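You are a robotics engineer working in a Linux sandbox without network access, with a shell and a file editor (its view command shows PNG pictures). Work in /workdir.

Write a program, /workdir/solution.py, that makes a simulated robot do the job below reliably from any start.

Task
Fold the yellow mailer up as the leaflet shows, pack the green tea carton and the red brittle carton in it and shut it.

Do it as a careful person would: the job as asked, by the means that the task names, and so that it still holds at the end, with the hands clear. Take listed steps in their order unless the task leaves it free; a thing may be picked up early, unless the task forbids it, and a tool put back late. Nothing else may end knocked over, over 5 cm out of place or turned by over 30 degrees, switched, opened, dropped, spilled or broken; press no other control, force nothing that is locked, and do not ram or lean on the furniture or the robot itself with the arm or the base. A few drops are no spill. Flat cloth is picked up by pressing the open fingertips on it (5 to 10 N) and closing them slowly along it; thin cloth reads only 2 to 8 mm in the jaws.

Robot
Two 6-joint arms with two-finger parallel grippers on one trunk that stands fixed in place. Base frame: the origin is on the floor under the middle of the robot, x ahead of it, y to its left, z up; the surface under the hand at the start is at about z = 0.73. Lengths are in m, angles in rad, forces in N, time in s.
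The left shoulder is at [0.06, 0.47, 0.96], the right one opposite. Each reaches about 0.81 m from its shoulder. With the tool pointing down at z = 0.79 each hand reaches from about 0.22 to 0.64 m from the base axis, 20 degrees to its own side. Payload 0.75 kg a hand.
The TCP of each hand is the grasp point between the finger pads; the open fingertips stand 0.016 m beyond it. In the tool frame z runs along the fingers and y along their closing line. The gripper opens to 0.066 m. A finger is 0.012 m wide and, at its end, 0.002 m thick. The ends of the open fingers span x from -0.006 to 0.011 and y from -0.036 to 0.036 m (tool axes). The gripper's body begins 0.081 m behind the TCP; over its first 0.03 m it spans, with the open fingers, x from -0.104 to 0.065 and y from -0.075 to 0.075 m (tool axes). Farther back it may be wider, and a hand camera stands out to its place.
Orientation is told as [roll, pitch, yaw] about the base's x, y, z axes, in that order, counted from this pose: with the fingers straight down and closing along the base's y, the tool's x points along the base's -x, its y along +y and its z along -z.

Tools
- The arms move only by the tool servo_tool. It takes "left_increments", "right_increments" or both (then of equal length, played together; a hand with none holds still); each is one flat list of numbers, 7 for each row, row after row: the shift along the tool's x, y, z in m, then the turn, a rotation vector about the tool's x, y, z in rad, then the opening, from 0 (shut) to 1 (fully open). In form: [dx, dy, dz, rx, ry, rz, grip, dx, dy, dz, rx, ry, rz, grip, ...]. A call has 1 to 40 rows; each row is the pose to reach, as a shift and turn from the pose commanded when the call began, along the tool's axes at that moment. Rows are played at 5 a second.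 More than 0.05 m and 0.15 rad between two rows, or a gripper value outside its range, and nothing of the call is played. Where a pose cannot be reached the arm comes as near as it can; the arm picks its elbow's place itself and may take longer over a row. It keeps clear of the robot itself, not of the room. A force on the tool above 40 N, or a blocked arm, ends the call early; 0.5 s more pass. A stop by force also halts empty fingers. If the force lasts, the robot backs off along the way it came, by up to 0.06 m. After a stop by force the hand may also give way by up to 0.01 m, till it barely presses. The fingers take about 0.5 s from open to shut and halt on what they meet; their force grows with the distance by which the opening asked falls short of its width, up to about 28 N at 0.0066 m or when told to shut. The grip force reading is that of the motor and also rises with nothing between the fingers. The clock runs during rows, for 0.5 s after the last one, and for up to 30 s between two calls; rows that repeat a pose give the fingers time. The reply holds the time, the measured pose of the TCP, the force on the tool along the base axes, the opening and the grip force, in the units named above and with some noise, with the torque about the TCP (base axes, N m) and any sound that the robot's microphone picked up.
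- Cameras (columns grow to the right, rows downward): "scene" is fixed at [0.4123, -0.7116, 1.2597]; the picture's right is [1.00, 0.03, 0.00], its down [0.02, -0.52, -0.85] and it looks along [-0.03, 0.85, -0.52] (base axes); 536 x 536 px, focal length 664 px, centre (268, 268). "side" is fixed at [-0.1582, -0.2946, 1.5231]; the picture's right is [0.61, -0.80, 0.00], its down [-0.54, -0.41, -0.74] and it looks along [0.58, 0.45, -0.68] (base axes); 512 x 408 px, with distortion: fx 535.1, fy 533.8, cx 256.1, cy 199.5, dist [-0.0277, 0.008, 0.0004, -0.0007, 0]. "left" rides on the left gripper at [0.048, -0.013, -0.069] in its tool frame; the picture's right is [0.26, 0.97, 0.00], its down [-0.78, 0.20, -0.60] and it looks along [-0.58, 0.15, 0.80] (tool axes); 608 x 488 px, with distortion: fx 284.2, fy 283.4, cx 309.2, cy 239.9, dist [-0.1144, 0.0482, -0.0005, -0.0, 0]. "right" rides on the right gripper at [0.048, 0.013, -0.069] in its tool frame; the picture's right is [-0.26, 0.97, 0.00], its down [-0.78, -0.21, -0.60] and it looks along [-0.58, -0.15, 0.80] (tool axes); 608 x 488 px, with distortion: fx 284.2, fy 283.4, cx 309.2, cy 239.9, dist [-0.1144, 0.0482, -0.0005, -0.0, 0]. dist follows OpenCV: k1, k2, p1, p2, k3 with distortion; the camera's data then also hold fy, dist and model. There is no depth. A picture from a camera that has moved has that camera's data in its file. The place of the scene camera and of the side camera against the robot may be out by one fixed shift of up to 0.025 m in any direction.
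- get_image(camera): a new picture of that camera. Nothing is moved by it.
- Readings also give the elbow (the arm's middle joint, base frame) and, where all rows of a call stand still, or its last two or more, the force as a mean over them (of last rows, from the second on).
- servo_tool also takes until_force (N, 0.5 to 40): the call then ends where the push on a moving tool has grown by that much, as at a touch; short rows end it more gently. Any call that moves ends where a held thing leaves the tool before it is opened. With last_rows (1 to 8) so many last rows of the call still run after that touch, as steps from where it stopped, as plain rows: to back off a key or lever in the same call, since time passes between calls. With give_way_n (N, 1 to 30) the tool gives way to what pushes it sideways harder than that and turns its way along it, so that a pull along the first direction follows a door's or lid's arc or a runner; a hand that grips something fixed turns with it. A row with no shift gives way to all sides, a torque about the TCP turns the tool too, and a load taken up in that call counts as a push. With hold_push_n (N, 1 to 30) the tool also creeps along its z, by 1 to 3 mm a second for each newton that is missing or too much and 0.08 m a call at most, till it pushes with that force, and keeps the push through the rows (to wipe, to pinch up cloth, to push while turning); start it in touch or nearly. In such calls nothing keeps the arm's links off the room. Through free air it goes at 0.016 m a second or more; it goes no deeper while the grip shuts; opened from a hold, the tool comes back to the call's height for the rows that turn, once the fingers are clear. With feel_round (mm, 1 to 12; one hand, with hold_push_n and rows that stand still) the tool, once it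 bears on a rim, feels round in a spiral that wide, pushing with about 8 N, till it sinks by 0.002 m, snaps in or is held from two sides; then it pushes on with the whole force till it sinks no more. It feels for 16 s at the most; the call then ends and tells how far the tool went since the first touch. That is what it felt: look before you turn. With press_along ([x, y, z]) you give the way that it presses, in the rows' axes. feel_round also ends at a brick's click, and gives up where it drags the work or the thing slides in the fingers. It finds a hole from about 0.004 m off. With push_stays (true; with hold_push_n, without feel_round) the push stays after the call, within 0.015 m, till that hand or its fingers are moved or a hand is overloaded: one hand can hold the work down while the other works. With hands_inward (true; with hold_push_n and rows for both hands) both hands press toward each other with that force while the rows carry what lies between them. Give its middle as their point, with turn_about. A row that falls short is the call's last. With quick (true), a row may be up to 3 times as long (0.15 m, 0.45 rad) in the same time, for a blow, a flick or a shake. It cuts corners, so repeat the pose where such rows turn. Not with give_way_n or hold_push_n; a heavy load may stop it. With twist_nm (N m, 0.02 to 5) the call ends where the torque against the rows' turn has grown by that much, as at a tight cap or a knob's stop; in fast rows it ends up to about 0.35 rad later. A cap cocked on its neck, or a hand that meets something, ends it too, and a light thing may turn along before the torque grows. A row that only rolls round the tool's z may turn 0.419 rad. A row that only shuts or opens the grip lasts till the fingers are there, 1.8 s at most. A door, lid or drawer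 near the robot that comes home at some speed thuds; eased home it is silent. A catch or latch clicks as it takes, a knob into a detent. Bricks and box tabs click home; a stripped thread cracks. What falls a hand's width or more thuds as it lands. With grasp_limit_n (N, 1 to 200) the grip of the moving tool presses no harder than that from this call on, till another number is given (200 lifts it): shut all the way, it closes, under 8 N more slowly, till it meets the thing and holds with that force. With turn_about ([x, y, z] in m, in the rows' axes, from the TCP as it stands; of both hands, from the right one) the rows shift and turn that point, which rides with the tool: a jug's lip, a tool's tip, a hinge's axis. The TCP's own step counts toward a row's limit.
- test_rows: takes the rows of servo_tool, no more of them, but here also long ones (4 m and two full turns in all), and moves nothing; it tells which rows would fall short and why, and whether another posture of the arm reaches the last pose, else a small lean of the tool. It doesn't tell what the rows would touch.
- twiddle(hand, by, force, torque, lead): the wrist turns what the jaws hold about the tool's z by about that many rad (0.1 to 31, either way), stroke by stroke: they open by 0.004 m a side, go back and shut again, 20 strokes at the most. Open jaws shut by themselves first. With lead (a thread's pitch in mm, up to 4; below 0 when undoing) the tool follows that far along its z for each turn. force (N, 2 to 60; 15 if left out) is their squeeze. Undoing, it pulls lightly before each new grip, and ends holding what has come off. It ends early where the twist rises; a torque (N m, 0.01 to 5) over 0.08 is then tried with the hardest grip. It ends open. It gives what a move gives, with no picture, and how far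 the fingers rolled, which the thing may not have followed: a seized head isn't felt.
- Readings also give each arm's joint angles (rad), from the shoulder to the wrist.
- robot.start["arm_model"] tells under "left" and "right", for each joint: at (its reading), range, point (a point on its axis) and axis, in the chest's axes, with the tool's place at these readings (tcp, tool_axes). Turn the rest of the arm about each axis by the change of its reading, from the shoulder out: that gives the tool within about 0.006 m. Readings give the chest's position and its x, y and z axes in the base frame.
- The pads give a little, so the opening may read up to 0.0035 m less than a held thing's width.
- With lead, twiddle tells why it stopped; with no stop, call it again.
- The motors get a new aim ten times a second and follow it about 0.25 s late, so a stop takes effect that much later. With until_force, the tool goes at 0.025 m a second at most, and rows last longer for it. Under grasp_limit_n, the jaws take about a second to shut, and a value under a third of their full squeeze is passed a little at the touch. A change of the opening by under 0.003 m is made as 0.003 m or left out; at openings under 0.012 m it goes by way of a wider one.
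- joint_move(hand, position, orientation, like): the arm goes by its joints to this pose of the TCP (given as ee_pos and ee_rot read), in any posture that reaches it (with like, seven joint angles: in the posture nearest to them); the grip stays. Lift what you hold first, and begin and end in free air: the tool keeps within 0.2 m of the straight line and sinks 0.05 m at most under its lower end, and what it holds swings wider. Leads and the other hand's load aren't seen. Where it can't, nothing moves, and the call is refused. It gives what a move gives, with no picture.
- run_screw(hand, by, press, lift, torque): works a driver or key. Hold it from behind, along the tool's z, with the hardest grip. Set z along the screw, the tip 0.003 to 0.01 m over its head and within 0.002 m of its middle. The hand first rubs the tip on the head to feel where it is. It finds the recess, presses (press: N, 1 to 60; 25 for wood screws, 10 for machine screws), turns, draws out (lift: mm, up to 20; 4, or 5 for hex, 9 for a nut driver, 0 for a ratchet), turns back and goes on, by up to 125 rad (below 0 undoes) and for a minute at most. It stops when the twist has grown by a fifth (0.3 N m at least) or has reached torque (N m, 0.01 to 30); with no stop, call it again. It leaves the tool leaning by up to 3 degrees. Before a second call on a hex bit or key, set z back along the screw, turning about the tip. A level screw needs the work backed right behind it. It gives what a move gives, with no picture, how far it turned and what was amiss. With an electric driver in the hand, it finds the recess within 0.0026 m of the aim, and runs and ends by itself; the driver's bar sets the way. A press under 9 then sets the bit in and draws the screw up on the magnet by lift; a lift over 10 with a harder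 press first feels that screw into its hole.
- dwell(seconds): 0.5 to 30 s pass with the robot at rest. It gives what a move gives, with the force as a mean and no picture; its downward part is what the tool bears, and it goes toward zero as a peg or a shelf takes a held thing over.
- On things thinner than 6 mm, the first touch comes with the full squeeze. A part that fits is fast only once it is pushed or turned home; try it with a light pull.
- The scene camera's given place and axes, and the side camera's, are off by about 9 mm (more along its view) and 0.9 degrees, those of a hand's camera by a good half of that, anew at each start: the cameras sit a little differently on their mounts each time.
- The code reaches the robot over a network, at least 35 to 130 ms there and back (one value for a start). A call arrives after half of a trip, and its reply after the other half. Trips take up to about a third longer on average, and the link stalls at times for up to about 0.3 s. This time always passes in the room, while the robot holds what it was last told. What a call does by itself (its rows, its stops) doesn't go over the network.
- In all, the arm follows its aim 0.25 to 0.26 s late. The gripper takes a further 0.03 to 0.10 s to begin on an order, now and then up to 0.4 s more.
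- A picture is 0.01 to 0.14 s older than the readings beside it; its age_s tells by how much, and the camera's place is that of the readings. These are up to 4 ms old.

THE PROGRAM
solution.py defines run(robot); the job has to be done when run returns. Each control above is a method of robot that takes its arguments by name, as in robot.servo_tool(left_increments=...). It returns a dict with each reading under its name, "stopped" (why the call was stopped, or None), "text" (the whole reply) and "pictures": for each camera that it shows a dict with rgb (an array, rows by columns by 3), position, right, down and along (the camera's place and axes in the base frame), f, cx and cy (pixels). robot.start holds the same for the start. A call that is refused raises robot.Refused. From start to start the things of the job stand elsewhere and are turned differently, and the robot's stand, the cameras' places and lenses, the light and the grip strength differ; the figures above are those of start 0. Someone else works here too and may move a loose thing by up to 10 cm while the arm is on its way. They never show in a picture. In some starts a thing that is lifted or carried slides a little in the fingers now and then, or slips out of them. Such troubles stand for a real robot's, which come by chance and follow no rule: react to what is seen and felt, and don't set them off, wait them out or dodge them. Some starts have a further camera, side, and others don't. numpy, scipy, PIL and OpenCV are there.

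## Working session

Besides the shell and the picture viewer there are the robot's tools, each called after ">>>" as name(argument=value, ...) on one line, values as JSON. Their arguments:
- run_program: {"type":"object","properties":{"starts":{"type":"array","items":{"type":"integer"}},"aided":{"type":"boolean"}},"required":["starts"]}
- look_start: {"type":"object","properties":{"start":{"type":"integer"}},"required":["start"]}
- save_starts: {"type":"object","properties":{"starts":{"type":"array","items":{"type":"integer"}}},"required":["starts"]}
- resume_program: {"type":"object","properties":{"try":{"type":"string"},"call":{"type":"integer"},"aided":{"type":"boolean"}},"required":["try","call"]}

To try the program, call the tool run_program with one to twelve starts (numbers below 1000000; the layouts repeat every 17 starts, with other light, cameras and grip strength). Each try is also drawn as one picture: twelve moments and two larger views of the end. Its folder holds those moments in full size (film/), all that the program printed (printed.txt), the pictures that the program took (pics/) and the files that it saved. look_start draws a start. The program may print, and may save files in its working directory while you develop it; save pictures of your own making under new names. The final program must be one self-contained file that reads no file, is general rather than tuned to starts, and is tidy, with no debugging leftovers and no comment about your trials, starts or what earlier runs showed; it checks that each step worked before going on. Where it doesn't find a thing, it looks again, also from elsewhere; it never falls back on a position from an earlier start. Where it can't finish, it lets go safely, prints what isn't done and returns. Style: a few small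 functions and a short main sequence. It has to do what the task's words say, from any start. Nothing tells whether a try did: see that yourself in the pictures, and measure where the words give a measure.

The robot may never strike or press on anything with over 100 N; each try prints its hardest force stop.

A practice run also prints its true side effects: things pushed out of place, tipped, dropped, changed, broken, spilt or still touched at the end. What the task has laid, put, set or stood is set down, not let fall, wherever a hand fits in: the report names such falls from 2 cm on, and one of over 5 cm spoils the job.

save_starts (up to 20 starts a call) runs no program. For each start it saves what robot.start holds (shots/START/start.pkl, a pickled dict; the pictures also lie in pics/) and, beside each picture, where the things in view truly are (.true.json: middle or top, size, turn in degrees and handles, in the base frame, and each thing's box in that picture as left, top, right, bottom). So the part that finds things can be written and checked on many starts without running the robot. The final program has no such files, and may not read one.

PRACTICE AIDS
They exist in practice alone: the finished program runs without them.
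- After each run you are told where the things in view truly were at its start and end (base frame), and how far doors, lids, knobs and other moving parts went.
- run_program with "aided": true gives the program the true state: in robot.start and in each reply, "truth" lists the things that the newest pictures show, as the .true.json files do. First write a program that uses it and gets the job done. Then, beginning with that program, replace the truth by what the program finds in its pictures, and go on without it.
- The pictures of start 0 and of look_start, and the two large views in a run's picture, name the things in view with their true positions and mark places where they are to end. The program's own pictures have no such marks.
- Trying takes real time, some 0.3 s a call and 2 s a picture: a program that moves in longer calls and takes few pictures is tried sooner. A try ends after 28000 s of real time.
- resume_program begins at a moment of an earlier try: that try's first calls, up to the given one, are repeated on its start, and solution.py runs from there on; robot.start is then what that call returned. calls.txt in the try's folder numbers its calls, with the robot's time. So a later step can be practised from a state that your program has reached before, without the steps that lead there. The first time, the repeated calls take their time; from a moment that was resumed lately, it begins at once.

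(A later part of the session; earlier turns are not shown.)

```bash
cd /workdir && ls && wc -l p/*.py && cat p/a_geom.py p/b_arm.py
```

```text
__pycache__
an1.py
an2.py
an3.py
an4.py
an5.py
an6.py
an7.py
an8.py
clear.py
fits.pkl
flat.py
geo.py
last
lg
lib.py
mk
mkp
mont.py
old
p
pics
rep.py
replay.py
runs
shots
sim.py
solution.py
src
start0
t1.py
t2.py
t3.py
t4.py
t5.py
t6.py
t7.py
t8.py
v
   131 p/a_geom.py
   141 p/b_arm.py
   278 p/c_see.py
   142 p/d_cell.py
   108 p/dev.py
   111 p/e_moves.py
   253 p/f_fold.py
   128 p/g_pack.py
   162 p/h_shut.py
    65 p/m_main.py
    24 p/x1.py
    22 p/x10.py
    21 p/x11.py
    35 p/x12.py
    52 p/x13.py
     7 p/x14.py
    28 p/x15.py
    17 p/x16.py
    29 p/x17.py
    26 p/x18.py
     2 p/x19.py
    17 p/x2.py
    13 p/x20.py
    11 p/x21.py
    22 p/x3.py
    31 p/x4.py
    20 p/x5.py
    36 p/x6.py
    32 p/x7.py
     7 p/x8.py
     9 p/x9.py
  1980 total
"""Folds the yellow mailer, packs the two cartons in it and shuts it.

The mailer's frame has its origin under the middle of the floor panel, x toward the lid and y to
the left. Places on the mailer are given in mm and degrees for its left half and mirrored for the right.
"""
import re
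from collections import namedtuple
from contextlib import suppress
from functools import partial
from itertools import product

import cv2
import numpy as np
from scipy.optimize import least_squares
from scipy.spatial.transform import Rotation

TABLE = 0.73
BOARD = 2.6
OPENING = 0.066
SIDES = {'left': 1, 'right': -1}
OTHER = {'left': 'right', 'right': 'left'}


class Trouble(Exception):
    """A step did not work out."""


def check(condition, complaint):
    if not condition:
        raise Trouble(complaint)


# ---------------------------------------------------------------- geometry

def exp(vector):
    return cv2.Rodrigues(np.asarray(vector, float))[0]


def log(matrix):
    return Rotation.from_matrix(matrix).as_rotvec()


def pose(place=(0, 0, 0), turn=np.eye(3)):
    result = np.eye(4)
    result[:3, :3], result[:3, 3] = turn, place
    return result


def inv(frame):
    return pose(-frame[:3, :3].T @ frame[:3, 3], frame[:3, :3].T)


def apply(frame, points):
    return np.asarray(points) @ frame[:3, :3].T + frame[:3, 3]


def gap(a, b):
    """Shift and turn that lead from pose b to pose a."""
    return np.r_[a[:3, 3] - b[:3, 3], log(a[:3, :3] @ b[:3, :3].T)]


def moved(frame, change):
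    return pose(frame[:3, 3] + change[:3], exp(change[3:]) @ frame[:3, :3])


def unit(vectors):
    return vectors / (np.linalg.norm(vectors, axis=-1, keepdims=True) + 1e-12)


def about(axis, degrees, point=(0, 0, 0)):
    """The turn about an axis through a point (mm)."""
    turn, point = exp(np.radians(degrees) * np.asarray(axis)), np.asarray(point) / 1000
    return pose(point - turn @ point, turn)


def on_table(x, y, degrees):
    return pose([x, y, TABLE], exp([0, 0, np.radians(degrees)]))


def heading(frame):
    return np.degrees(np.arctan2(frame[1, 0], frame[0, 0]))


# ---------------------------------------------------------------- the mailer

Panel = namedtuple('Panel', 'parent hinge axis outline')


def both_halves(half):
    return half + [(x, -y) for x, y in reversed(half)]


def make_panels():
    panels = {
        'floor': Panel(None, None, None, both_halves([(-56.5, 93.2), (56.5, 93.2)])),
        'front wall': Panel('floor', (-56.5, 0), (0, 1, 0), both_halves(
            [(-110.5, 0.1), (-112, 5.3), (-115.8, 9.1), (-121, 10.5), (-121, 90), (-56.5, 90)])),
        'back wall': Panel('floor', (56.5, 0), (0, -1, 0), both_halves([(56.5, 90), (121.5, 90)])),
        'lid': Panel('back wall', (121.5, 0), (0, -1, 0), both_halves([(121.5, 82), (231.4, 82)])),
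        'tuck flap': Panel('lid', (231.4, 0), (0, -1, 0), both_halves(
            [(231.4, 77.5), (269, 77.5), (279.5, 74.7), (287.2, 67), (290, 56.5)]))}
    ear = [(60, 90), (60, 138), (63, 142), (104, 142), (117, 117), (119, 90)]
    inner = [(-53.8, 165), (-51, 228.4), (-40, 228.4), (-38.5, 231), (-21, 231), (-19.5, 228.4)]
    inner += [(-x, y) for x, y in reversed(inner)]
    for side, sign in SIDES.items():
        for name, parent, outline in (
                ('front ear', 'front wall', [(-x, y) for x, y in reversed(ear)]),
                ('back ear', 'back wall', ear),
                ('outer wall', 'floor', [(-57.5, 93.2), (-57.5, 158.3), (57.5, 158.3), (57.5, 93.2)]),
                ('wall top', side + ' outer wall', [(-53.8, 158.3), (-53.8, 165), (53.8, 165), (53.8, 158.3)]),
                ('inner wall', side + ' wall top', inner),
                ('lid wing', 'lid', [(124.6, 82), (127.5, 95), (134.6, 108), (147.8, 122), (170, 138),
                                     (205, 138), (224, 82)])):
            outline = [(x, sign * y) for x, y in outline][::sign]
            panels[f'{side} {name}'] = Panel(parent, (0, outline[0][1]), (sign, 0, 0), outline)
    return panels


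PANELS = make_panels()
CREASES = list(PANELS)[1:]


def panel_frames(place, angles):
    """For each panel, the frame that takes points of the flat blank to where they are now."""
    frames = {'floor': place}
    for name in CREASES:
        parent, hinge, axis, _ = PANELS[name]
        frames[name] = frames[parent] @ about(axis, angles.get(name, 0), (*hinge, BOARD / 2))
    return frames


# ---------------------------------------------------------------- the arms

JOINTS = [0, 1, 3, 4, 5, 6]
STIFFNESS = np.array([100, 265, 227, 40, 80, 20.])
PLAY = np.array([.006, .011, .007, .003, .002, .004])
SAG = np.array([0, -.007, .002, 0, 0, 0])
POINTING_DOWN = np.diag([-1., 1., -1.])

Key = namedtuple('Key', 'pose grip push step')


def camera_pose(picture):
    axes = np.array([picture['right'], picture['down'], picture['along']]).T
    return pose(picture['position'], Rotation.from_matrix(axes).as_matrix())


class Arm:
    """One arm's kinematics, its calibration and what it was last told."""

    def __init__(self, start, side):
        model, chest = start['arm_model'][side], np.array(start['chest position'])
        self.side = side
        self.home = np.array(model['at'])[JOINTS]
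        self.limits = np.array(model['range'])[JOINTS].T + [[0.02], [-0.02]]
        self.points = np.array(model['point'])[JOINTS] + chest
        self.axes = unit(np.array(model['axis'])[JOINTS])
        self.tool = pose(model['tcp'] + chest, Rotation.from_matrix(np.array(model['tool_axes']).T).as_matrix())
        self.offsets = np.zeros(6)
        self.grip = min(1., start[side + '_width'] / OPENING)
        self.read(start)
        self.restart()
        self.mount = self.stated_mount = inv(self.reading) @ camera_pose(start['pictures'][side])

    def read(self, reply):
        turn = Rotation.from_euler('xyz', reply[self.side + '_ee_rot']).as_matrix() @ POINTING_DOWN
        self.reading = pose(reply[self.side + '_ee_pos'], turn)
        self.joints = self.solve(self.reading, np.array(reply[self.side + '_joint angles'])[JOINTS], 0.1)[0]
        self.width = reply[self.side + '_width']

    def restart(self):
        """Takes the measured pose as the commanded one."""
        self.command, self.goal = self.reading, self.joints + self.offsets
        self.lead, self.push = np.zeros(6), np.zeros(3)

    def chain(self, joints):
        """The tool's pose and the Jacobian."""
        frame, points, axes = np.eye(4), [], []
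        for point, axis, angle in zip(self.points, self.axes, joints - self.home):
            points.append(apply(frame, point))
            axes.append(frame[:3, :3] @ axis)
            turn = exp(axis * angle)
            frame = frame @ pose(point - turn @ point, turn)
        frame = frame @ self.tool
        return frame, np.r_[np.cross(axes, frame[:3, 3] - points).T, np.transpose(axes)]

    def forward(self, joints):
        return self.chain(joints)[0]

    def solve(self, target, joints, slack=0.):
        """The joints for a pose, near the given ones, and whether they reach it."""
        for _ in range(50):
            frame, jacobian = self.chain(joints)
            miss = gap(target, frame)
            if np.abs(miss).max() < 1e-5:
                return joints, True
            change = np.linalg.solve(jacobian.T @ jacobian + 1e-5 * np.eye(6), jacobian.T @ miss)
            joints = joints + change * min(1, 0.3 / np.abs(change).max())
            joints = np.clip(joints, self.limits[0] - slack, self.limits[1] + slack)
        return joints, False

    def posture(self, target):
        """Joints for a pose with the wrist bent down, whatever the present ones are."""
        for swing, roll in product((0, SIDES[self.side] * 1.2), (0, 2, -2)):
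            joints, reached = self.solve(target, np.array([0.9, 0.5, 1.2, swing, 1.2, roll]))
            if reached and abs(joints[3]) < 2.2 and joints[4] > -0.3:
                return joints
        raise Trouble(f'the {self.side} hand cannot reach {target[:3, 3].round(3)}')

    def where(self):
        return self.forward(self.joints + self.offsets)

    def route(self, keys):
        """Rows (joints, grip, push) through the keys: straight, or by the joints for a key with no step."""
        rows, joints, grip, push = [], self.goal, self.grip, self.push
        for key in keys:
            begin = self.forward(joints)
            if key.step is None:
                way = [joints, self.posture(key.pose)]
            else:
                way, change = [joints], gap(key.pose, begin)
                sizes = np.linalg.norm([change[:3] / key.step, change[3:] / 0.12, (key.push - push) / 8], axis=1)
                count = max(1, int(np.ceil(sizes.max())))
                for part in np.outer(np.arange(1, count + 1) / count, change):
                    reached, found = self.solve(moved(begin, part), way[-1])
                    check(found, f'the {self.side} hand cannot reach {key.pose[:3, 3].round(3)}')
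                    way.append(reached)
            way = [row for a, b in zip(way, way[1:]) for row in self.between(a, b)]
            for part, row in zip(np.arange(1, len(way) + 1) / len(way), way):
                rows.append((row, grip + part * (key.grip - grip), push + part * (key.push - push)))
            joints, grip, push = rows[-1]
        return rows

    def between(self, a, b):
        """Evenly spaced joints from a to b, close enough for the rows' limits."""
        for count in range(max(1, int(np.abs(b - a).max() / 0.2)), 200):
            way = np.linspace(a, b, count + 1)
            poses = [self.forward(joints) for joints in way]
            steps = np.array([gap(p, q) for p, q in zip(poses, poses[1:])])
            if np.linalg.norm(steps[:, :3], axis=1).max() < 0.038 and np.linalg.norm(steps[:, 3:], axis=1).max() < 0.125:
                break
        return list(way[1:])

    def rejoin(self, rows):
        return [(joints, *rows[0][1:]) for joints in self.between(self.goal, rows[0][0])] + rows[1:]

    def increments(self, rows):
        """The rows as servo_tool takes them, led on for the joints' friction, their sag and the push."""
        numbers, origin = [], inv(self.command)
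        for joints, self.grip, self.push in rows:
            self.lead = np.clip(self.lead + 3 * (joints - self.goal), -PLAY, PLAY)
            self.goal = joints
            strain = self.chain(joints)[1][:3].T @ self.push / STIFFNESS
            change = gap(self.forward(joints - self.offsets + self.lead + SAG + strain), self.command)
            excess = np.linalg.norm([change[:3] / 0.048, change[3:] / 0.145], axis=1).max()
            self.command = moved(self.command, change / max(1, excess))
            step = origin @ self.command
            numbers += [*step[:3, 3], *log(step[:3, :3]), np.clip(self.grip, 0, 1)]
        return [float(number) for number in numbers]


def key(side, frame, tip, toward, lean, spin=0, grip=0., finger=0, push=(0, 0, 0), step=12):
    """A pose of the hand with a fingertip at a place (mm) in a frame; mirrored for the right side.

    The fingers point down, leaning toward an azimuth. With spin 0 or 180 the jaws lie in the plane of
    the lean, and finger is 1 for the lower tip, -1 for the upper one and 0 for the middle between them.
    """
    mirror = np.diag([1, SIDES[side], 1])
    turn = (about((0, 0, 1), toward - 90) @ about((1, 0, 0), lean))[:3, :3] @ POINTING_DOWN @ exp([0, 0, np.radians(spin)])
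    point = np.array([0.003, -finger * np.cos(np.radians(spin)) * (grip * OPENING / 2 + 0.0005), 0.016])
    local = pose(mirror @ (np.array(tip) / 1000 - turn @ point), mirror @ turn @ mirror)
    return Key(frame @ local, grip, frame[:3, :3] @ mirror @ push, step and step / 1000)
```

```bash
cd /workdir && cat p/d_cell.py p/e_moves.py
```

```text
# ---------------------------------------------------------------- the cell

class Cell:
    """The robot and what is known of the mailer."""

    def __init__(self, robot):
        self.robot, self.reply = robot, robot.start
        self.arms = {side: Arm(robot.start, side) for side in SIDES}
        self.place, self.angles, self.clicks = None, dict.fromkeys(CREASES, 0.), 0
        self.fixed = {name: camera_pose(picture) for name, picture in robot.start['pictures'].items() if name not in SIDES}

    def view(self, camera, doubt=(0.002, 0.005)):
        picture = self.robot.get_image(camera=camera)['pictures'][camera]
        frame = self.fixed[camera] if camera in self.fixed else self.arms[camera].where() @ self.arms[camera].mount
        return View(picture, frame, doubt)

    def frames(self, **changes):
        return panel_frames(self.place, {**self.angles, **changes})

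    def move(self, carrying=False, options=None, **keys):
        """Takes one hand or both through their keys."""
        routes = {side: self.arms[side].route(way) for side, way in keys.items()}
        while any(routes.values()):
            count = min(40, max(map(len, routes.values())))
            rows = {side: (route + route[-1:] * count)[:count] for side, route in routes.items() if route}
            numbers = {side + '_increments': self.arms[side].increments(rows[side]) for side in rows}
            self.reply = self.robot.servo_tool(**numbers, **(options or {}))
            for arm in self.arms.values():
                arm.read(self.reply)
            self.clicks += self.reply['text'].count('click')
            stop = self.reply['stopped'] or ('a pose is out of reach' if 'out of reach' in self.reply['text'] else None)
            if stop:
                for arm in self.arms.values():
                    arm.restart()
                check('left the tool' in stop and not carrying, stop)
                count = int(re.search(r'row (\d+)', self.reply['text']).group(1))
            routes = {side: routes[side][count:] for side in rows}
            if stop:
                routes = {side: self.arms[side].rejoin(route or rows[side][-1:]) for side, route in routes.items()}


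# ---------------------------------------------------------------- calibration

FLAT = dict.fromkeys(CREASES, 0.)
RIGID = np.full(6 + len(CREASES), 1e-6)
NARROWING = (0.02, 0.014, 0.01, 0.006, 0.004, 0.0025, 0.0015, 0.0015)
CALIBRATION_POSES = (((0.02, 0.14, 0.19), -80, 25, 180), ((0, 0.13, 0.09), -90, 35, 115), ((0.04, 0.14, 0.08), -85, 45, -130),
                     ((-0.01, 0.15, 0.11), -140, 20, -155), ((0.06, 0.14, 0.07), -100, 62, -100), ((0.02, 0.15, 0.11), -75, 18, 140))
Sighting = namedtuple('Sighting', 'side joints camera weights')


def place_camera(view, place, search):
    """The pose of a view's camera in the frame of the flat blank, and the weights of its errors."""
    starts = [place] + ([seek([view], FLAT)] if search else [])
    best = max((fit([view], start, FLAT, RIGID, NARROWING) for start in starts), key=lambda found: found.score)
    check(best.score > 15 and best.share > 0.5, 'the flat mailer is not seen clearly')
    spread = np.linalg.inv(best.information[-6:, -6:]) + np.diag(np.repeat([0.0004, 0.002], 3) ** 2)
    return inv(best.place) @ best.cameras[0], np.linalg.cholesky(np.linalg.inv(spread)).T


def adjust_arms(cell, sightings, place):
    """Finds the joint offsets, the camera mounts and the blank's place that explain the sightings."""
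    spread = np.r_[np.tile([.015, .015, .015, .05, .04, .05, .004, .004, .009, .008, .008, .008], 2), .03, .03, .05]

    def misses(scaled):
        values = scaled * spread
        for arm, own in zip(cell.arms.values(), values[:24].reshape(2, 12)):
            arm.offsets, arm.mount = own[:6], arm.stated_mount @ pose(own[6:9], exp(own[9:]))
        cell.place = moved(place, np.r_[values[24:26], 0, 0, 0, values[26]])
        return np.concatenate([scaled] + [
            weights @ gap(cell.arms[side].forward(joints + cell.arms[side].offsets) @ cell.arms[side].mount, cell.place @ camera)
            for side, joints, camera, weights in sightings])
    before = {side: arm.offsets for side, arm in cell.arms.items()}
    left_over = misses(least_squares(misses, np.zeros(len(spread)), loss='soft_l1', f_scale=2).x)[len(spread):]
    for side, arm in cell.arms.items():
        arm.goal = arm.goal + arm.offsets - before[side]
    return np.sqrt(np.mean(left_over.reshape(-1, 6) ** 2, axis=1))


def calibrate(cell):
    """Looks at the flat blank from several poses to learn where the hands and the cameras truly are."""
    place = cell.place = seek([cell.view(camera) for camera in (*cell.fixed, *SIDES)], FLAT)
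    middle = pose([np.clip(place[0, 3], 0.32, 0.36), np.clip(place[1, 3], 0.08, 0.13), TABLE])
    sightings = []
    for number, (tip, *posture) in enumerate(CALIBRATION_POSES):
        cell.move(**{side: [key(side, middle, np.array(tip) * 1000, *posture, grip=1, step=None)] for side in SIDES})
        for side, arm in cell.arms.items():
            view = cell.view(side, (0.012, 0.05) if number < 2 else (0.005, 0.02))
            with suppress(Trouble):
                sightings.append(Sighting(side, arm.joints, *place_camera(view, cell.place, number < 2)))
        misfit = adjust_arms(cell, sightings, place); note('misfit', misfit.round(1))
    for side in SIDES:
        agreeing = sum(sighting.side == side and miss < 3 for sighting, miss in zip(sightings, misfit))
        check(agreeing >= 5, f'the views from the {side} hand do not agree')
    for name in list(cell.fixed):
        try:
            cell.fixed[name] = cell.place @ place_camera(cell.view(name, (0.015, 0.015)), cell.place, True)[0]
        except Trouble:
            del cell.fixed[name]; note('dropped', name)


# ---------------------------------------------------------------- keeping track of the mailer

def support(views, found, angles):
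    """How well edges and outlines in the views agree with the mailer at these angles."""
    frames = panel_frames(found.place, angles)
    return rate(views, found.cameras, frames, 0.004)[0] + sum(view.cover(frames, camera) for view, camera in zip(views, found.cameras)) / 2


def recognise(views, place, angles, loose):
    """Fits the mailer to the views; the loose creases may have any angle."""
    doubt = np.r_[0.02, 0.02, 0.0005, 0.003, 0.003, 0.1, np.radians([1 + min(5, abs(angles[name]) / 3) for name in CREASES])]
    found = fit(views, place, angles, doubt, NARROWING, loose)
    if found.share < 0.6:
        other = fit(views, seek(views, angles), angles, doubt, NARROWING, loose)
        found = max(found, other, key=lambda one: one.score)
    if not loose:
        return found
    bent = dict(found.angles)
    for crease in loose:
        def merit(degrees):
            return support(views, found, {**bent, crease: degrees}) - abs(degrees - angles[crease]) / 20
        bent[crease] = max(range(-20, 91, 5), key=merit)
        doubt[6 + CREASES.index(crease)] = 0.1
    return fit(views, found.place, bent, doubt, NARROWING[3:])


def survey(cell, side, *loose):
    """Looks where the mailer is, as this side's hand sees it above all, and how its creases are bent."""
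    views = [cell.view(side, (0.001, 0.004)), cell.view(OTHER[side], (0.0025, 0.006))]
    views += [cell.view(name, (0.003, 0.001)) for name in cell.fixed]
    found = recognise(views, cell.place, cell.angles, loose); logged(cell, views, loose, found)
    check(found.score > 15, 'the mailer is not seen clearly')
    cell.place, cell.angles = on_table(*found.place[:2, 3], heading(found.place)), found.angles


def lies_at(cell, target, slack):
    """Whether no corner of the mailer's floor is more than about the slack (m) from its place at the target."""
    miss = np.abs(gap(cell.place, target))
    return miss[:2].max() < slack and miss[5] < 6 * slack


# ---------------------------------------------------------------- moving the hands and the mailer

UP = np.array([0., 0., 1.])
GENTLE, FIRM = {'grasp_limit_n': 7}, {'grasp_limit_n': 200}


def swung(panel, point, angles):
    """Where a point of the flat blank (mm) lies in the mailer's frame at these crease angles."""
    return apply(panel_frames(np.eye(4), angles)[panel], np.array(point) / 1000) * 1000


def backed(held, distance):
    """A key, drawn back along the fingers (mm)."""
    return held._replace(pose=held.pose @ pose((0, 0, -distance / 1000)))


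def shifted(cell, side, shift, step=30):
    """A key that shifts a hand (mm, along the base axes) and eases its push."""
    arm = cell.arms[side]
    return Key(pose(np.array(shift) / 1000) @ arm.forward(arm.goal), arm.grip, np.zeros(3), step / 1000)


def away(cell, side, distance=100):
    """Keys that ease a hand's push and draw it straight back along its fingers."""
    here = shifted(cell, side, (0, 0, 0))
    return [here, backed(here, distance)]


def beside(cell, side, spin=180, y=180):
    return key(side, cell.place, (0, y, 130), -90, 40, spin, step=None)


def aloft(cell, side):
    """A key high beside the mailer, from which the hand's camera sees it."""
    return key(side, cell.place, (-10, 190, 170), -85, 32, 180, 1, step=None)


def press(cell, side, x, y, toward, lean, spin, grip=0., force=22):
    """Keys that hold the blank down with the fingertips."""
    def at(height, **more):
        return key(side, cell.place, (x, y + (height - BOARD) * np.tan(np.radians(lean)) / 2, height), toward, lean, spin, grip, **more)
    return [at(90, step=None), at(12, step=30), at(BOARD, step=5), at(BOARD, push=-UP * force)]


def drag(cell, target):
    """Slides the blank over the table under the fingertips of both hands."""
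    here = cell.place

    def tip(side, place, height):
        spots = [np.array([x, SIDES[side] * y, height]) / 1000 for x, y in ((0, 130), (85, 120), (185, 115))]
        clear = [spot for spot in spots if apply(here, spot)[0] > max(0.275, here[0, 3] - 0.045)]
        return apply(place, (clear or spots[-1:])[0])

    def at(side, place, height, push=(0, 0, 0), step=12):
        return key(side, pose(tip(side, place, height)), (0, 0, 0), -90, 25 if side == 'left' else 42, 180, push=push, step=step)
    cell.move(**{side: [at(side, here, 90, step=None)] for side in SIDES})
    ways = {side: [at(side, here, 14, step=38), at(side, here, BOARD, step=4), at(side, here, BOARD, -UP * 7)] for side in SIDES}
    for side, way in ways.items():
        shift = (tip(side, target, 0) - tip(side, here, 0)) * (1, SIDES[side], 1)
        pull = 2.5 * shift / max(np.linalg.norm(shift), 0.01) - UP * 7
        way += [at(side, moved(here, part * gap(target, here)), BOARD, pull, 30) for part in np.linspace(0, 1, 13)[1:]]
        way += [way[-1], at(side, target, BOARD, -UP * 4), at(side, target, BOARD), at(side, target, 90, step=30)]
    cell.move(**ways)
    cell.place = target
    survey(cell, 'left')


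def bring(cell, target, slack=0.008):
    """Drags the blank until it lies at the target."""
    for _ in range(4):
        if not lies_at(cell, target, slack):
            drag(cell, target)
    check(lies_at(cell, target, slack), 'the mailer does not slide into place')


def pinch_front_wall(cell, side, height=0., grip=0., force=12., **more):
    return key(side, cell.place, (-56.5, 42, 42 + height), -90, 32, -90, grip, push=-UP * force, **more)


def pinched(cell, side):
    return 0.0008 < cell.arms[side].width < 0.007


def hold_box(cell, side, target, slack):
    """Pinches the front wall, slides the mailer to the target if need be, and holds it down there."""
    way = [pinch_front_wall(cell, side, 60, 0.7, 0, step=None), pinch_front_wall(cell, side, 0, 0.7, 0, step=20)]
    cell.move(options=FIRM, **{side: way + [pinch_front_wall(cell, side, 0, grip, 0) for grip in (0.3, 0, 0, 0)]}); say(cell, 'pinch', side)
    check(pinched(cell, side), 'the front wall is not in the fingers')
    if not lies_at(cell, target, slack):
        cell.place = target
    cell.move(**{side: [pinch_front_wall(cell, side, force=0), pinch_front_wall(cell, side)]})


def leave_front_wall(cell, side):
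    return [pinch_front_wall(cell, side, 0, grip, 0) for grip in (0, 0.3, 0.6, 0.6)] + [pinch_front_wall(cell, side, 60, 0.6, 0, step=25)]


def slide_box(cell, target, slack):
    """Slides the folded box to the target by its front wall, reaching in under the lid."""
    def at(grip, back=0., **more):
        return backed(key('left', cell.place, (-56.5, 48, 48), -90, 40, -90, grip, **more), back)
    for _ in range(2):
        if not lies_at(cell, target, slack):
            cell.move(options=FIRM, left=[at(0.6, 80, step=None), at(0.6, step=20)] + [at(grip) for grip in (0.3, 0, 0, 0)]); say(cell, 'pinch', 'left')
            check(pinched(cell, 'left'), 'the front wall is not in the fingers')
            cell.place = target
            cell.move(left=[at(grip) for grip in (0, 0, 0, 0.3, 0.6, 0.6)] + [at(0.6, 80, step=25), beside(cell, 'left')])
            survey(cell, 'left')
    check(lies_at(cell, target, 2 * slack), 'the box does not slide into place')
```

```bash
cd /workdir && cat p/h_shut.py p/m_main.py p/x21.py
```

```text
# ---------------------------------------------------------------- shutting

SHUTTING_PLACE = on_table(0.364, 0.026, 0)
WINGS = ('left lid wing', 'right lid wing')


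def lid_slope(cell):
    """How far the lid leans over the box from upright."""
    return cell.angles['lid'] + cell.angles['back wall'] - 90


def with_lid(cell, slope):
    """The crease angles with the lid at this slope."""
    return {**cell.angles, 'lid': slope + 90 - cell.angles['back wall']}


def fold_tuck(cell, angle=118):
    """The right hand holds the lid; the left one pinches the tuck flap from the side and turns it about its crease."""
    def flap(turn, grip=0., back=0., step=12):
        return backed(key('left', cell.frames(**{'tuck flap': turn})['tuck flap'], (265, 44, BOARD / 2), -96, 90, 0, grip, step=step), back)

    def lid(y, grip, step=12):
        return key('right', cell.place, swung('lid', (186, y, BOARD / 2), cell.angles), -90, 66, -90, grip, step=step)
    if cell.angles['tuck flap'] > 45:
        return
    slide_box(cell, SHUTTING_PLACE, 0.007)
    now, shut = cell.angles['tuck flap'], (0.6, 0.3, 0, 0, 0)
    cell.move(left=[flap(now, 1, 70, None), flap(now, 1, step=20)], right=[lid(175, 0.9, None), lid(64, 0.9, 20)])
    cell.move(options=FIRM, left=[flap(now, grip) for grip in shut], right=[lid(64, grip) for grip in shut]); say(cell, 'pinched', 'left')
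    cell.move(left=[flap(turn) for turn in np.linspace(now, angle, 12)[1:]]); say(cell, 'twist', 'left')
    way = [flap(angle)] * 8 + [flap(turn) for turn in np.linspace(angle, angle / 2, 6)]
    cell.move(left=way + [flap(angle / 2, grip) for grip in (0.3, 0.6, 0.6)] + [flap(angle / 2, 0.6, 80, 25)]); say(cell, 'tuck free', 'left')
    cell.move(right=[lid(64, grip) for grip in (0.3, 0.7, 0.7)] + [lid(175, 0.7, 25)])
    survey(cell, 'left', 'lid', 'tuck flap')
    check(cell.angles['tuck flap'] > 45, 'the tuck flap is not folded')


def pinch_wing(cell, side, turn, slope, grip=0., back=0., step=15):
    """A key with the jaws across a wing, from above the upright lid; the hand rides with the wing and the lid.

    As the wings come to face each other, the hands lean apart to leave room for their rails.
    """
    upright, apart = with_lid(cell, 0), np.interp(turn, (68, 90), (0, 11))
    tip = swung('left lid wing', (183, 122, BOARD / 2), {**upright, 'left lid wing': turn}) - (0, apart / 3, 0)
    frame = about((0, -1, 0), slope, swung('lid', (121.5, 0, BOARD / 2), upright))
    frame = cell.place @ frame @ about((-SIDES[side], 0, 0), apart, tip * (1, SIDES[side], 1))
    return backed(key(side, frame, tip, min(turn, 81) - 90, 25, -90, grip, push=(0, -apart / 6 * (grip == 0), 0), step=step), back)


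def wings_are_in(cell):
    return min(cell.angles[wing] for wing in WINGS) > 76 and lid_slope(cell) > 30


def take_wings(cell):
    slope, ways = lid_slope(cell), {}
    for side, wing in zip(SIDES, WINGS):
        now = cell.angles[wing]
        opened = np.interp(now, (30, 80), (0.8, 0.35))
        way = [(now, slope, opened, 55, None), (now, slope, opened)] + [(now, slope, part * opened) for part in (0.6, 0.25, 0, 0, 0)]
        ways[side] = [aloft(cell, side)] + [pinch_wing(cell, side, *one) for one in way]
    cell.move(options=FIRM, **ways); say(cell, 'pinched', 'left')
    check(pinched(cell, 'left') and pinched(cell, 'right'), 'the wings are not in the fingers')


def leave_wing(cell, side, slope):
    way = [(84, slope, 0.1), (82, slope, 0.22), (82, slope, 0.22), (82, slope, 0.22, 38)]
    cell.move(options=FIRM, **{side: [pinch_wing(cell, side, *one) for one in way]}); say(cell, 'wing free', side)
    cell.move(**{side: [shifted(cell, side, (0, SIDES[side] * 90, 8)), shifted(cell, side, (20, SIDES[side] * 120, 60))]})


def over_box(cell, tip, tilt, width=0., push=(0, 0, 0), step=8):
    """A key for the right hand from above, with the jaws along x and the front fingertip at a place."""
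    frame = cell.place @ pose(tip / 1000) @ about((0, -1, 0), tilt)
    held = key('right', frame, (width / 2, 0, 2), -90, 32, -90, width / 66, step=step)
    return held._replace(push=cell.place[:3, :3] @ push)


def set_lid(cell, slope, deepest=74):
    """The right hand takes the lid over from the left and bends it well down, so that it stays low over the wings."""
    def at(slope, clear=0., **more):
        tip = swung('lid', (121.5 + 62 / np.sin(np.radians(slope)), 0, 0), with_lid(cell, slope))
        return over_box(cell, tip + UP * clear, -5, **more)
    leave_wing(cell, 'right', slope)
    cell.move(right=[aloft(cell, 'right'), at(slope, 80, step=None)])
    cell.angles = {**with_lid(cell, slope - 2), **dict.fromkeys(WINGS, 88)}
    survey(cell, 'right', 'lid')
    cell.move(right=[at(slope, 15, step=20), at(slope, step=5)]); say(cell, 'on lid', 'right')
    leave_wing(cell, 'left', slope)
    way = [at(lowered) for lowered in np.linspace(slope, deepest, 6)]
    cell.move(right=way + way[-1:] * 24, left=[aloft(cell, 'left')]); say(cell, 'lid set', 'right')
    cell.move(right=way[::-1] + [at(slope, 25), at(slope, 80, step=25)])
    survey(cell, 'right', 'lid', 'tuck flap', *WINGS)


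def tuck_wings(cell, angle=94, low=44):
    """Pinches both wings, turns them in at once, so that the box feels no net twist, and takes them down into the box."""
    def both(keys, options=None):
        cell.move(options=options, **{side: [pinch_wing(cell, side, *one) for one in keys] for side in SIDES})
    slide_box(cell, SHUTTING_PLACE, 0.008)
    high = min(lid_slope(cell), 8)
    take_wings(cell)
    cell.move(**{side: [pinch_wing(cell, side, turn, high) for turn in np.linspace(cell.angles[wing], 68, 11)] for side, wing in zip(SIDES, WINGS)}); say(cell, 'twist', 'left')
    both([(68, high)] * 2 + [(turn, high) for turn in np.linspace(68, angle, 7)], GENTLE); say(cell, 'cocked', 'left'); say(cell, 'cocked', 'right')
    both([(angle, lowered) for lowered in np.linspace(high, low, 11)[1:]] + [(84, low)] * 2); say(cell, 'low', 'left')
    set_lid(cell, low)
    check(wings_are_in(cell), 'the wings are not inside')


def behind_box(cell, x=0., y=0., **more):
    """A key with the back of the shut left fingers flat along the back wall."""
    tip = swung('back wall', (96, 8, -3), cell.angles) + (x, y, y / 3)
    return key('left', cell.place, tip, -114.6, 70, -99, **more)


def tuck_is_in(cell):
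    return cell.angles['tuck flap'] > 80 and lid_slope(cell) > 56


def steer_tuck(cell, deepest=120):
    """Bends the tuck flap with one fingertip until its edge is behind the front wall, and lowers the lid with the other."""
    def at(slope, tuck, clear=4., off=0., step=7):
        angles = {**with_lid(cell, slope), 'tuck flap': tuck}
        front = swung('tuck flap', (np.interp(slope, (55, 70), (272, 266)), 28, -off), angles)
        x, _, z = swung('lid', (193, 28, -clear - off), angles) - front
        push = np.array([np.interp(tuck, (70, 115), (0, 3)), 0, -4 * (clear <= 0)]) * (off == 0)
        return over_box(cell, front, max(0, np.degrees(np.arctan2(z, x))), min(66, np.hypot(x, z)), push, step)
    slide_box(cell, SHUTTING_PLACE, 0.018)
    slope, tuck = lid_slope(cell), cell.angles['tuck flap']
    cell.move(right=[key('right', cell.place, (-20, 110, 230), -50, 20, -90, 1, step=None), at(slope, tuck, 10, 50, None)],
              left=[beside(cell, 'left', -99, 220), behind_box(cell, 25, 130, step=None), behind_box(cell, 14, 10, step=25), behind_box(cell, step=6)]); say(cell, 'backed', 'left')
    way = [at(slope + share * (46 - slope), tuck + share * (deepest - tuck)) for share in np.linspace(0, 1, 10)]
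    cell.move(right=[at(slope, tuck, 10, 12, 20)] + way + way[-1:] * 2); say(cell, 'bent', 'right')
    cell.move(right=[at(48, deepest, 2), at(54, deepest, 0), at(62, deepest, 0)] + [at(62, deepest, 0)] * 2); say(cell, 'in', 'right')
    cell.move(right=[at(70, deepest - 6, 0)] * 2); say(cell, 'in', 'right')
    cell.move(right=[at(70, 100, 0, 4, 5), at(70, 100, 0, 15)])
    cell.move(right=[shifted(cell, 'right', (-20, 0, 70))], left=[behind_box(cell, 14, 10, step=8), behind_box(cell, 25, 130, step=25)])
    cell.angles = {**with_lid(cell, 67), 'tuck flap': 100}
    survey(cell, 'right', 'lid', 'tuck flap', *WINGS)
    check(tuck_is_in(cell) and wings_are_in(cell), 'the tuck flap is not inside')


def press_lid(cell):
    def at(slope, clear=3., **more):
        return over_box(cell, swung('lid', (212, 0, -clear), with_lid(cell, slope)), 5, **more)
    now = lid_slope(cell)
    way = [at(now, 60, step=None), at(now, 20, step=25)] + [at(slope) for slope in np.linspace(now, 90, 4)]
    cell.move(right=way + [at(90, push=-UP * 5)] * 25); say(cell, 'pressed', 'right')
    cell.move(right=[at(90), at(90, 15, step=4), at(90, 90, step=25)])
    cell.move(**{side: [aloft(cell, side)] for side in SIDES})
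    cell.angles = {**with_lid(cell, 89), 'tuck flap': 90}
    survey(cell, 'right', 'lid', 'tuck flap', *WINGS)
    check(lid_slope(cell) > 84 and tuck_is_in(cell) and wings_are_in(cell), 'the lid does not stay shut')


def shut(cell):
    if not wings_are_in(cell):
        tuck_wings(cell)
    if not tuck_is_in(cell):
        steer_tuck(cell)
    press_lid(cell)


# ---------------------------------------------------------------- the job

def withdraw(cell):
    """Lets go of whatever the hands hold, a carton only once it is down, and takes them clear."""
    for carton in (RED, GREEN):
        if holds(cell, carton):
            height = (cell.arms[carton.side].where()[2, 3] - TABLE) * 1000 - 23
            with suppress(Trouble):
                cell.move(True, {'until_force': 20}, **{carton.side: [shifted(cell, carton.side, (0, 0, -height), 8)]})
    for side, arm in cell.arms.items():
        here = shifted(cell, side, (0, 0, 0))
        here = here._replace(grip=max(here.grip, min(1, arm.width / OPENING + 0.2)))
        out = unit(0.4 * UP - here.pose[:3, 2]) * 0.07
        for keys in ([here] * 4, [here._replace(pose=pose(out) @ here.pose)], [here._replace(pose=pose(out + 0.05 * UP) @ here.pose)]):
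            with suppress(Trouble):
                cell.move(options=FIRM, **{side: keys})
    for side in SIDES:
        with suppress(Trouble):
            cell.move(**{side: [key(side, on_table(0.36, 0.1, 0), (-10, 210, 190), -85, 32, 180, 1, step=None)]})


def persist(cell, step, loose):
    """Does a step; after a mishap it looks at the mailer anew, where these creases may have moved, and tries again."""
    for attempt in range(4):
        try:
            if attempt and step is not calibrate:
                survey(cell, 'left', *loose)
            return step(cell)
        except Trouble as trouble:
            print(f'Trouble: {trouble}.'); say(cell, 'TROUBLE')
            withdraw(cell)
    raise Trouble('gave up')


def side_creases(side):
    return [f'{side} {name}' for name in ('outer wall', 'wall top', 'inner wall', 'back ear', 'front ear')]


STEPS = (
    ('find the mailer', calibrate, ()),
    ('put the red carton aside', partial(park, carton=RED), ()),
    ('put the green carton aside', partial(park, carton=GREEN), ()),
    ('lift the lid', lift_lid, ('back wall', 'left lid wing')),
    ('raise the front wall', raise_front_wall, ('back wall', 'front wall', 'left lid wing')),
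    ('raise the back wall', raise_back_wall, ('back wall', 'front wall')),
    ('fold the left side', partial(fold_side, side='left'), ('back wall', *side_creases('left'))),
    ('fold the right side', partial(fold_side, side='right'), side_creases('right')),
    ('fetch the red carton', fetch_red, ()),
    ('pack the green carton', partial(pack, carton=GREEN, level=0.0026), ()),
    ('pack the red carton', partial(pack, carton=RED, level=0.0216), ()),
    ('fold the tuck flap', fold_tuck, ('lid', 'tuck flap')),
    ('shut the lid', shut, ('lid', 'tuck flap', *WINGS)))


def run(robot):
    cell = Cell(robot)
    for number, (_, step, loose) in enumerate(STEPS):
        try:
            persist(cell, step, loose)
        except Trouble:
            print('Not done:', '; '.join(name for name, _, _ in STEPS[number:]) + '.')
            return
    print('The mailer is folded, packed and shut.')
def H(): 'hits' in globals() and hits()
def go(cell, first=0, last=99):
    for number, (name, step, loose) in list(enumerate(STEPS))[first:last]:
        print('##', number, name, flush=True)
        try: persist(cell, step, loose)
        except Trouble: print('NOT DONE', name); return
        H(); keep(cell, f's{number+1}')
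        if 'save' in globals(): save(f's{number+1}')
    print('DONE'); cell.robot.dwell(seconds=5); peek(cell, 'scene')
def run(robot):
    quiet(); go(Cell(Spy(robot)))
```

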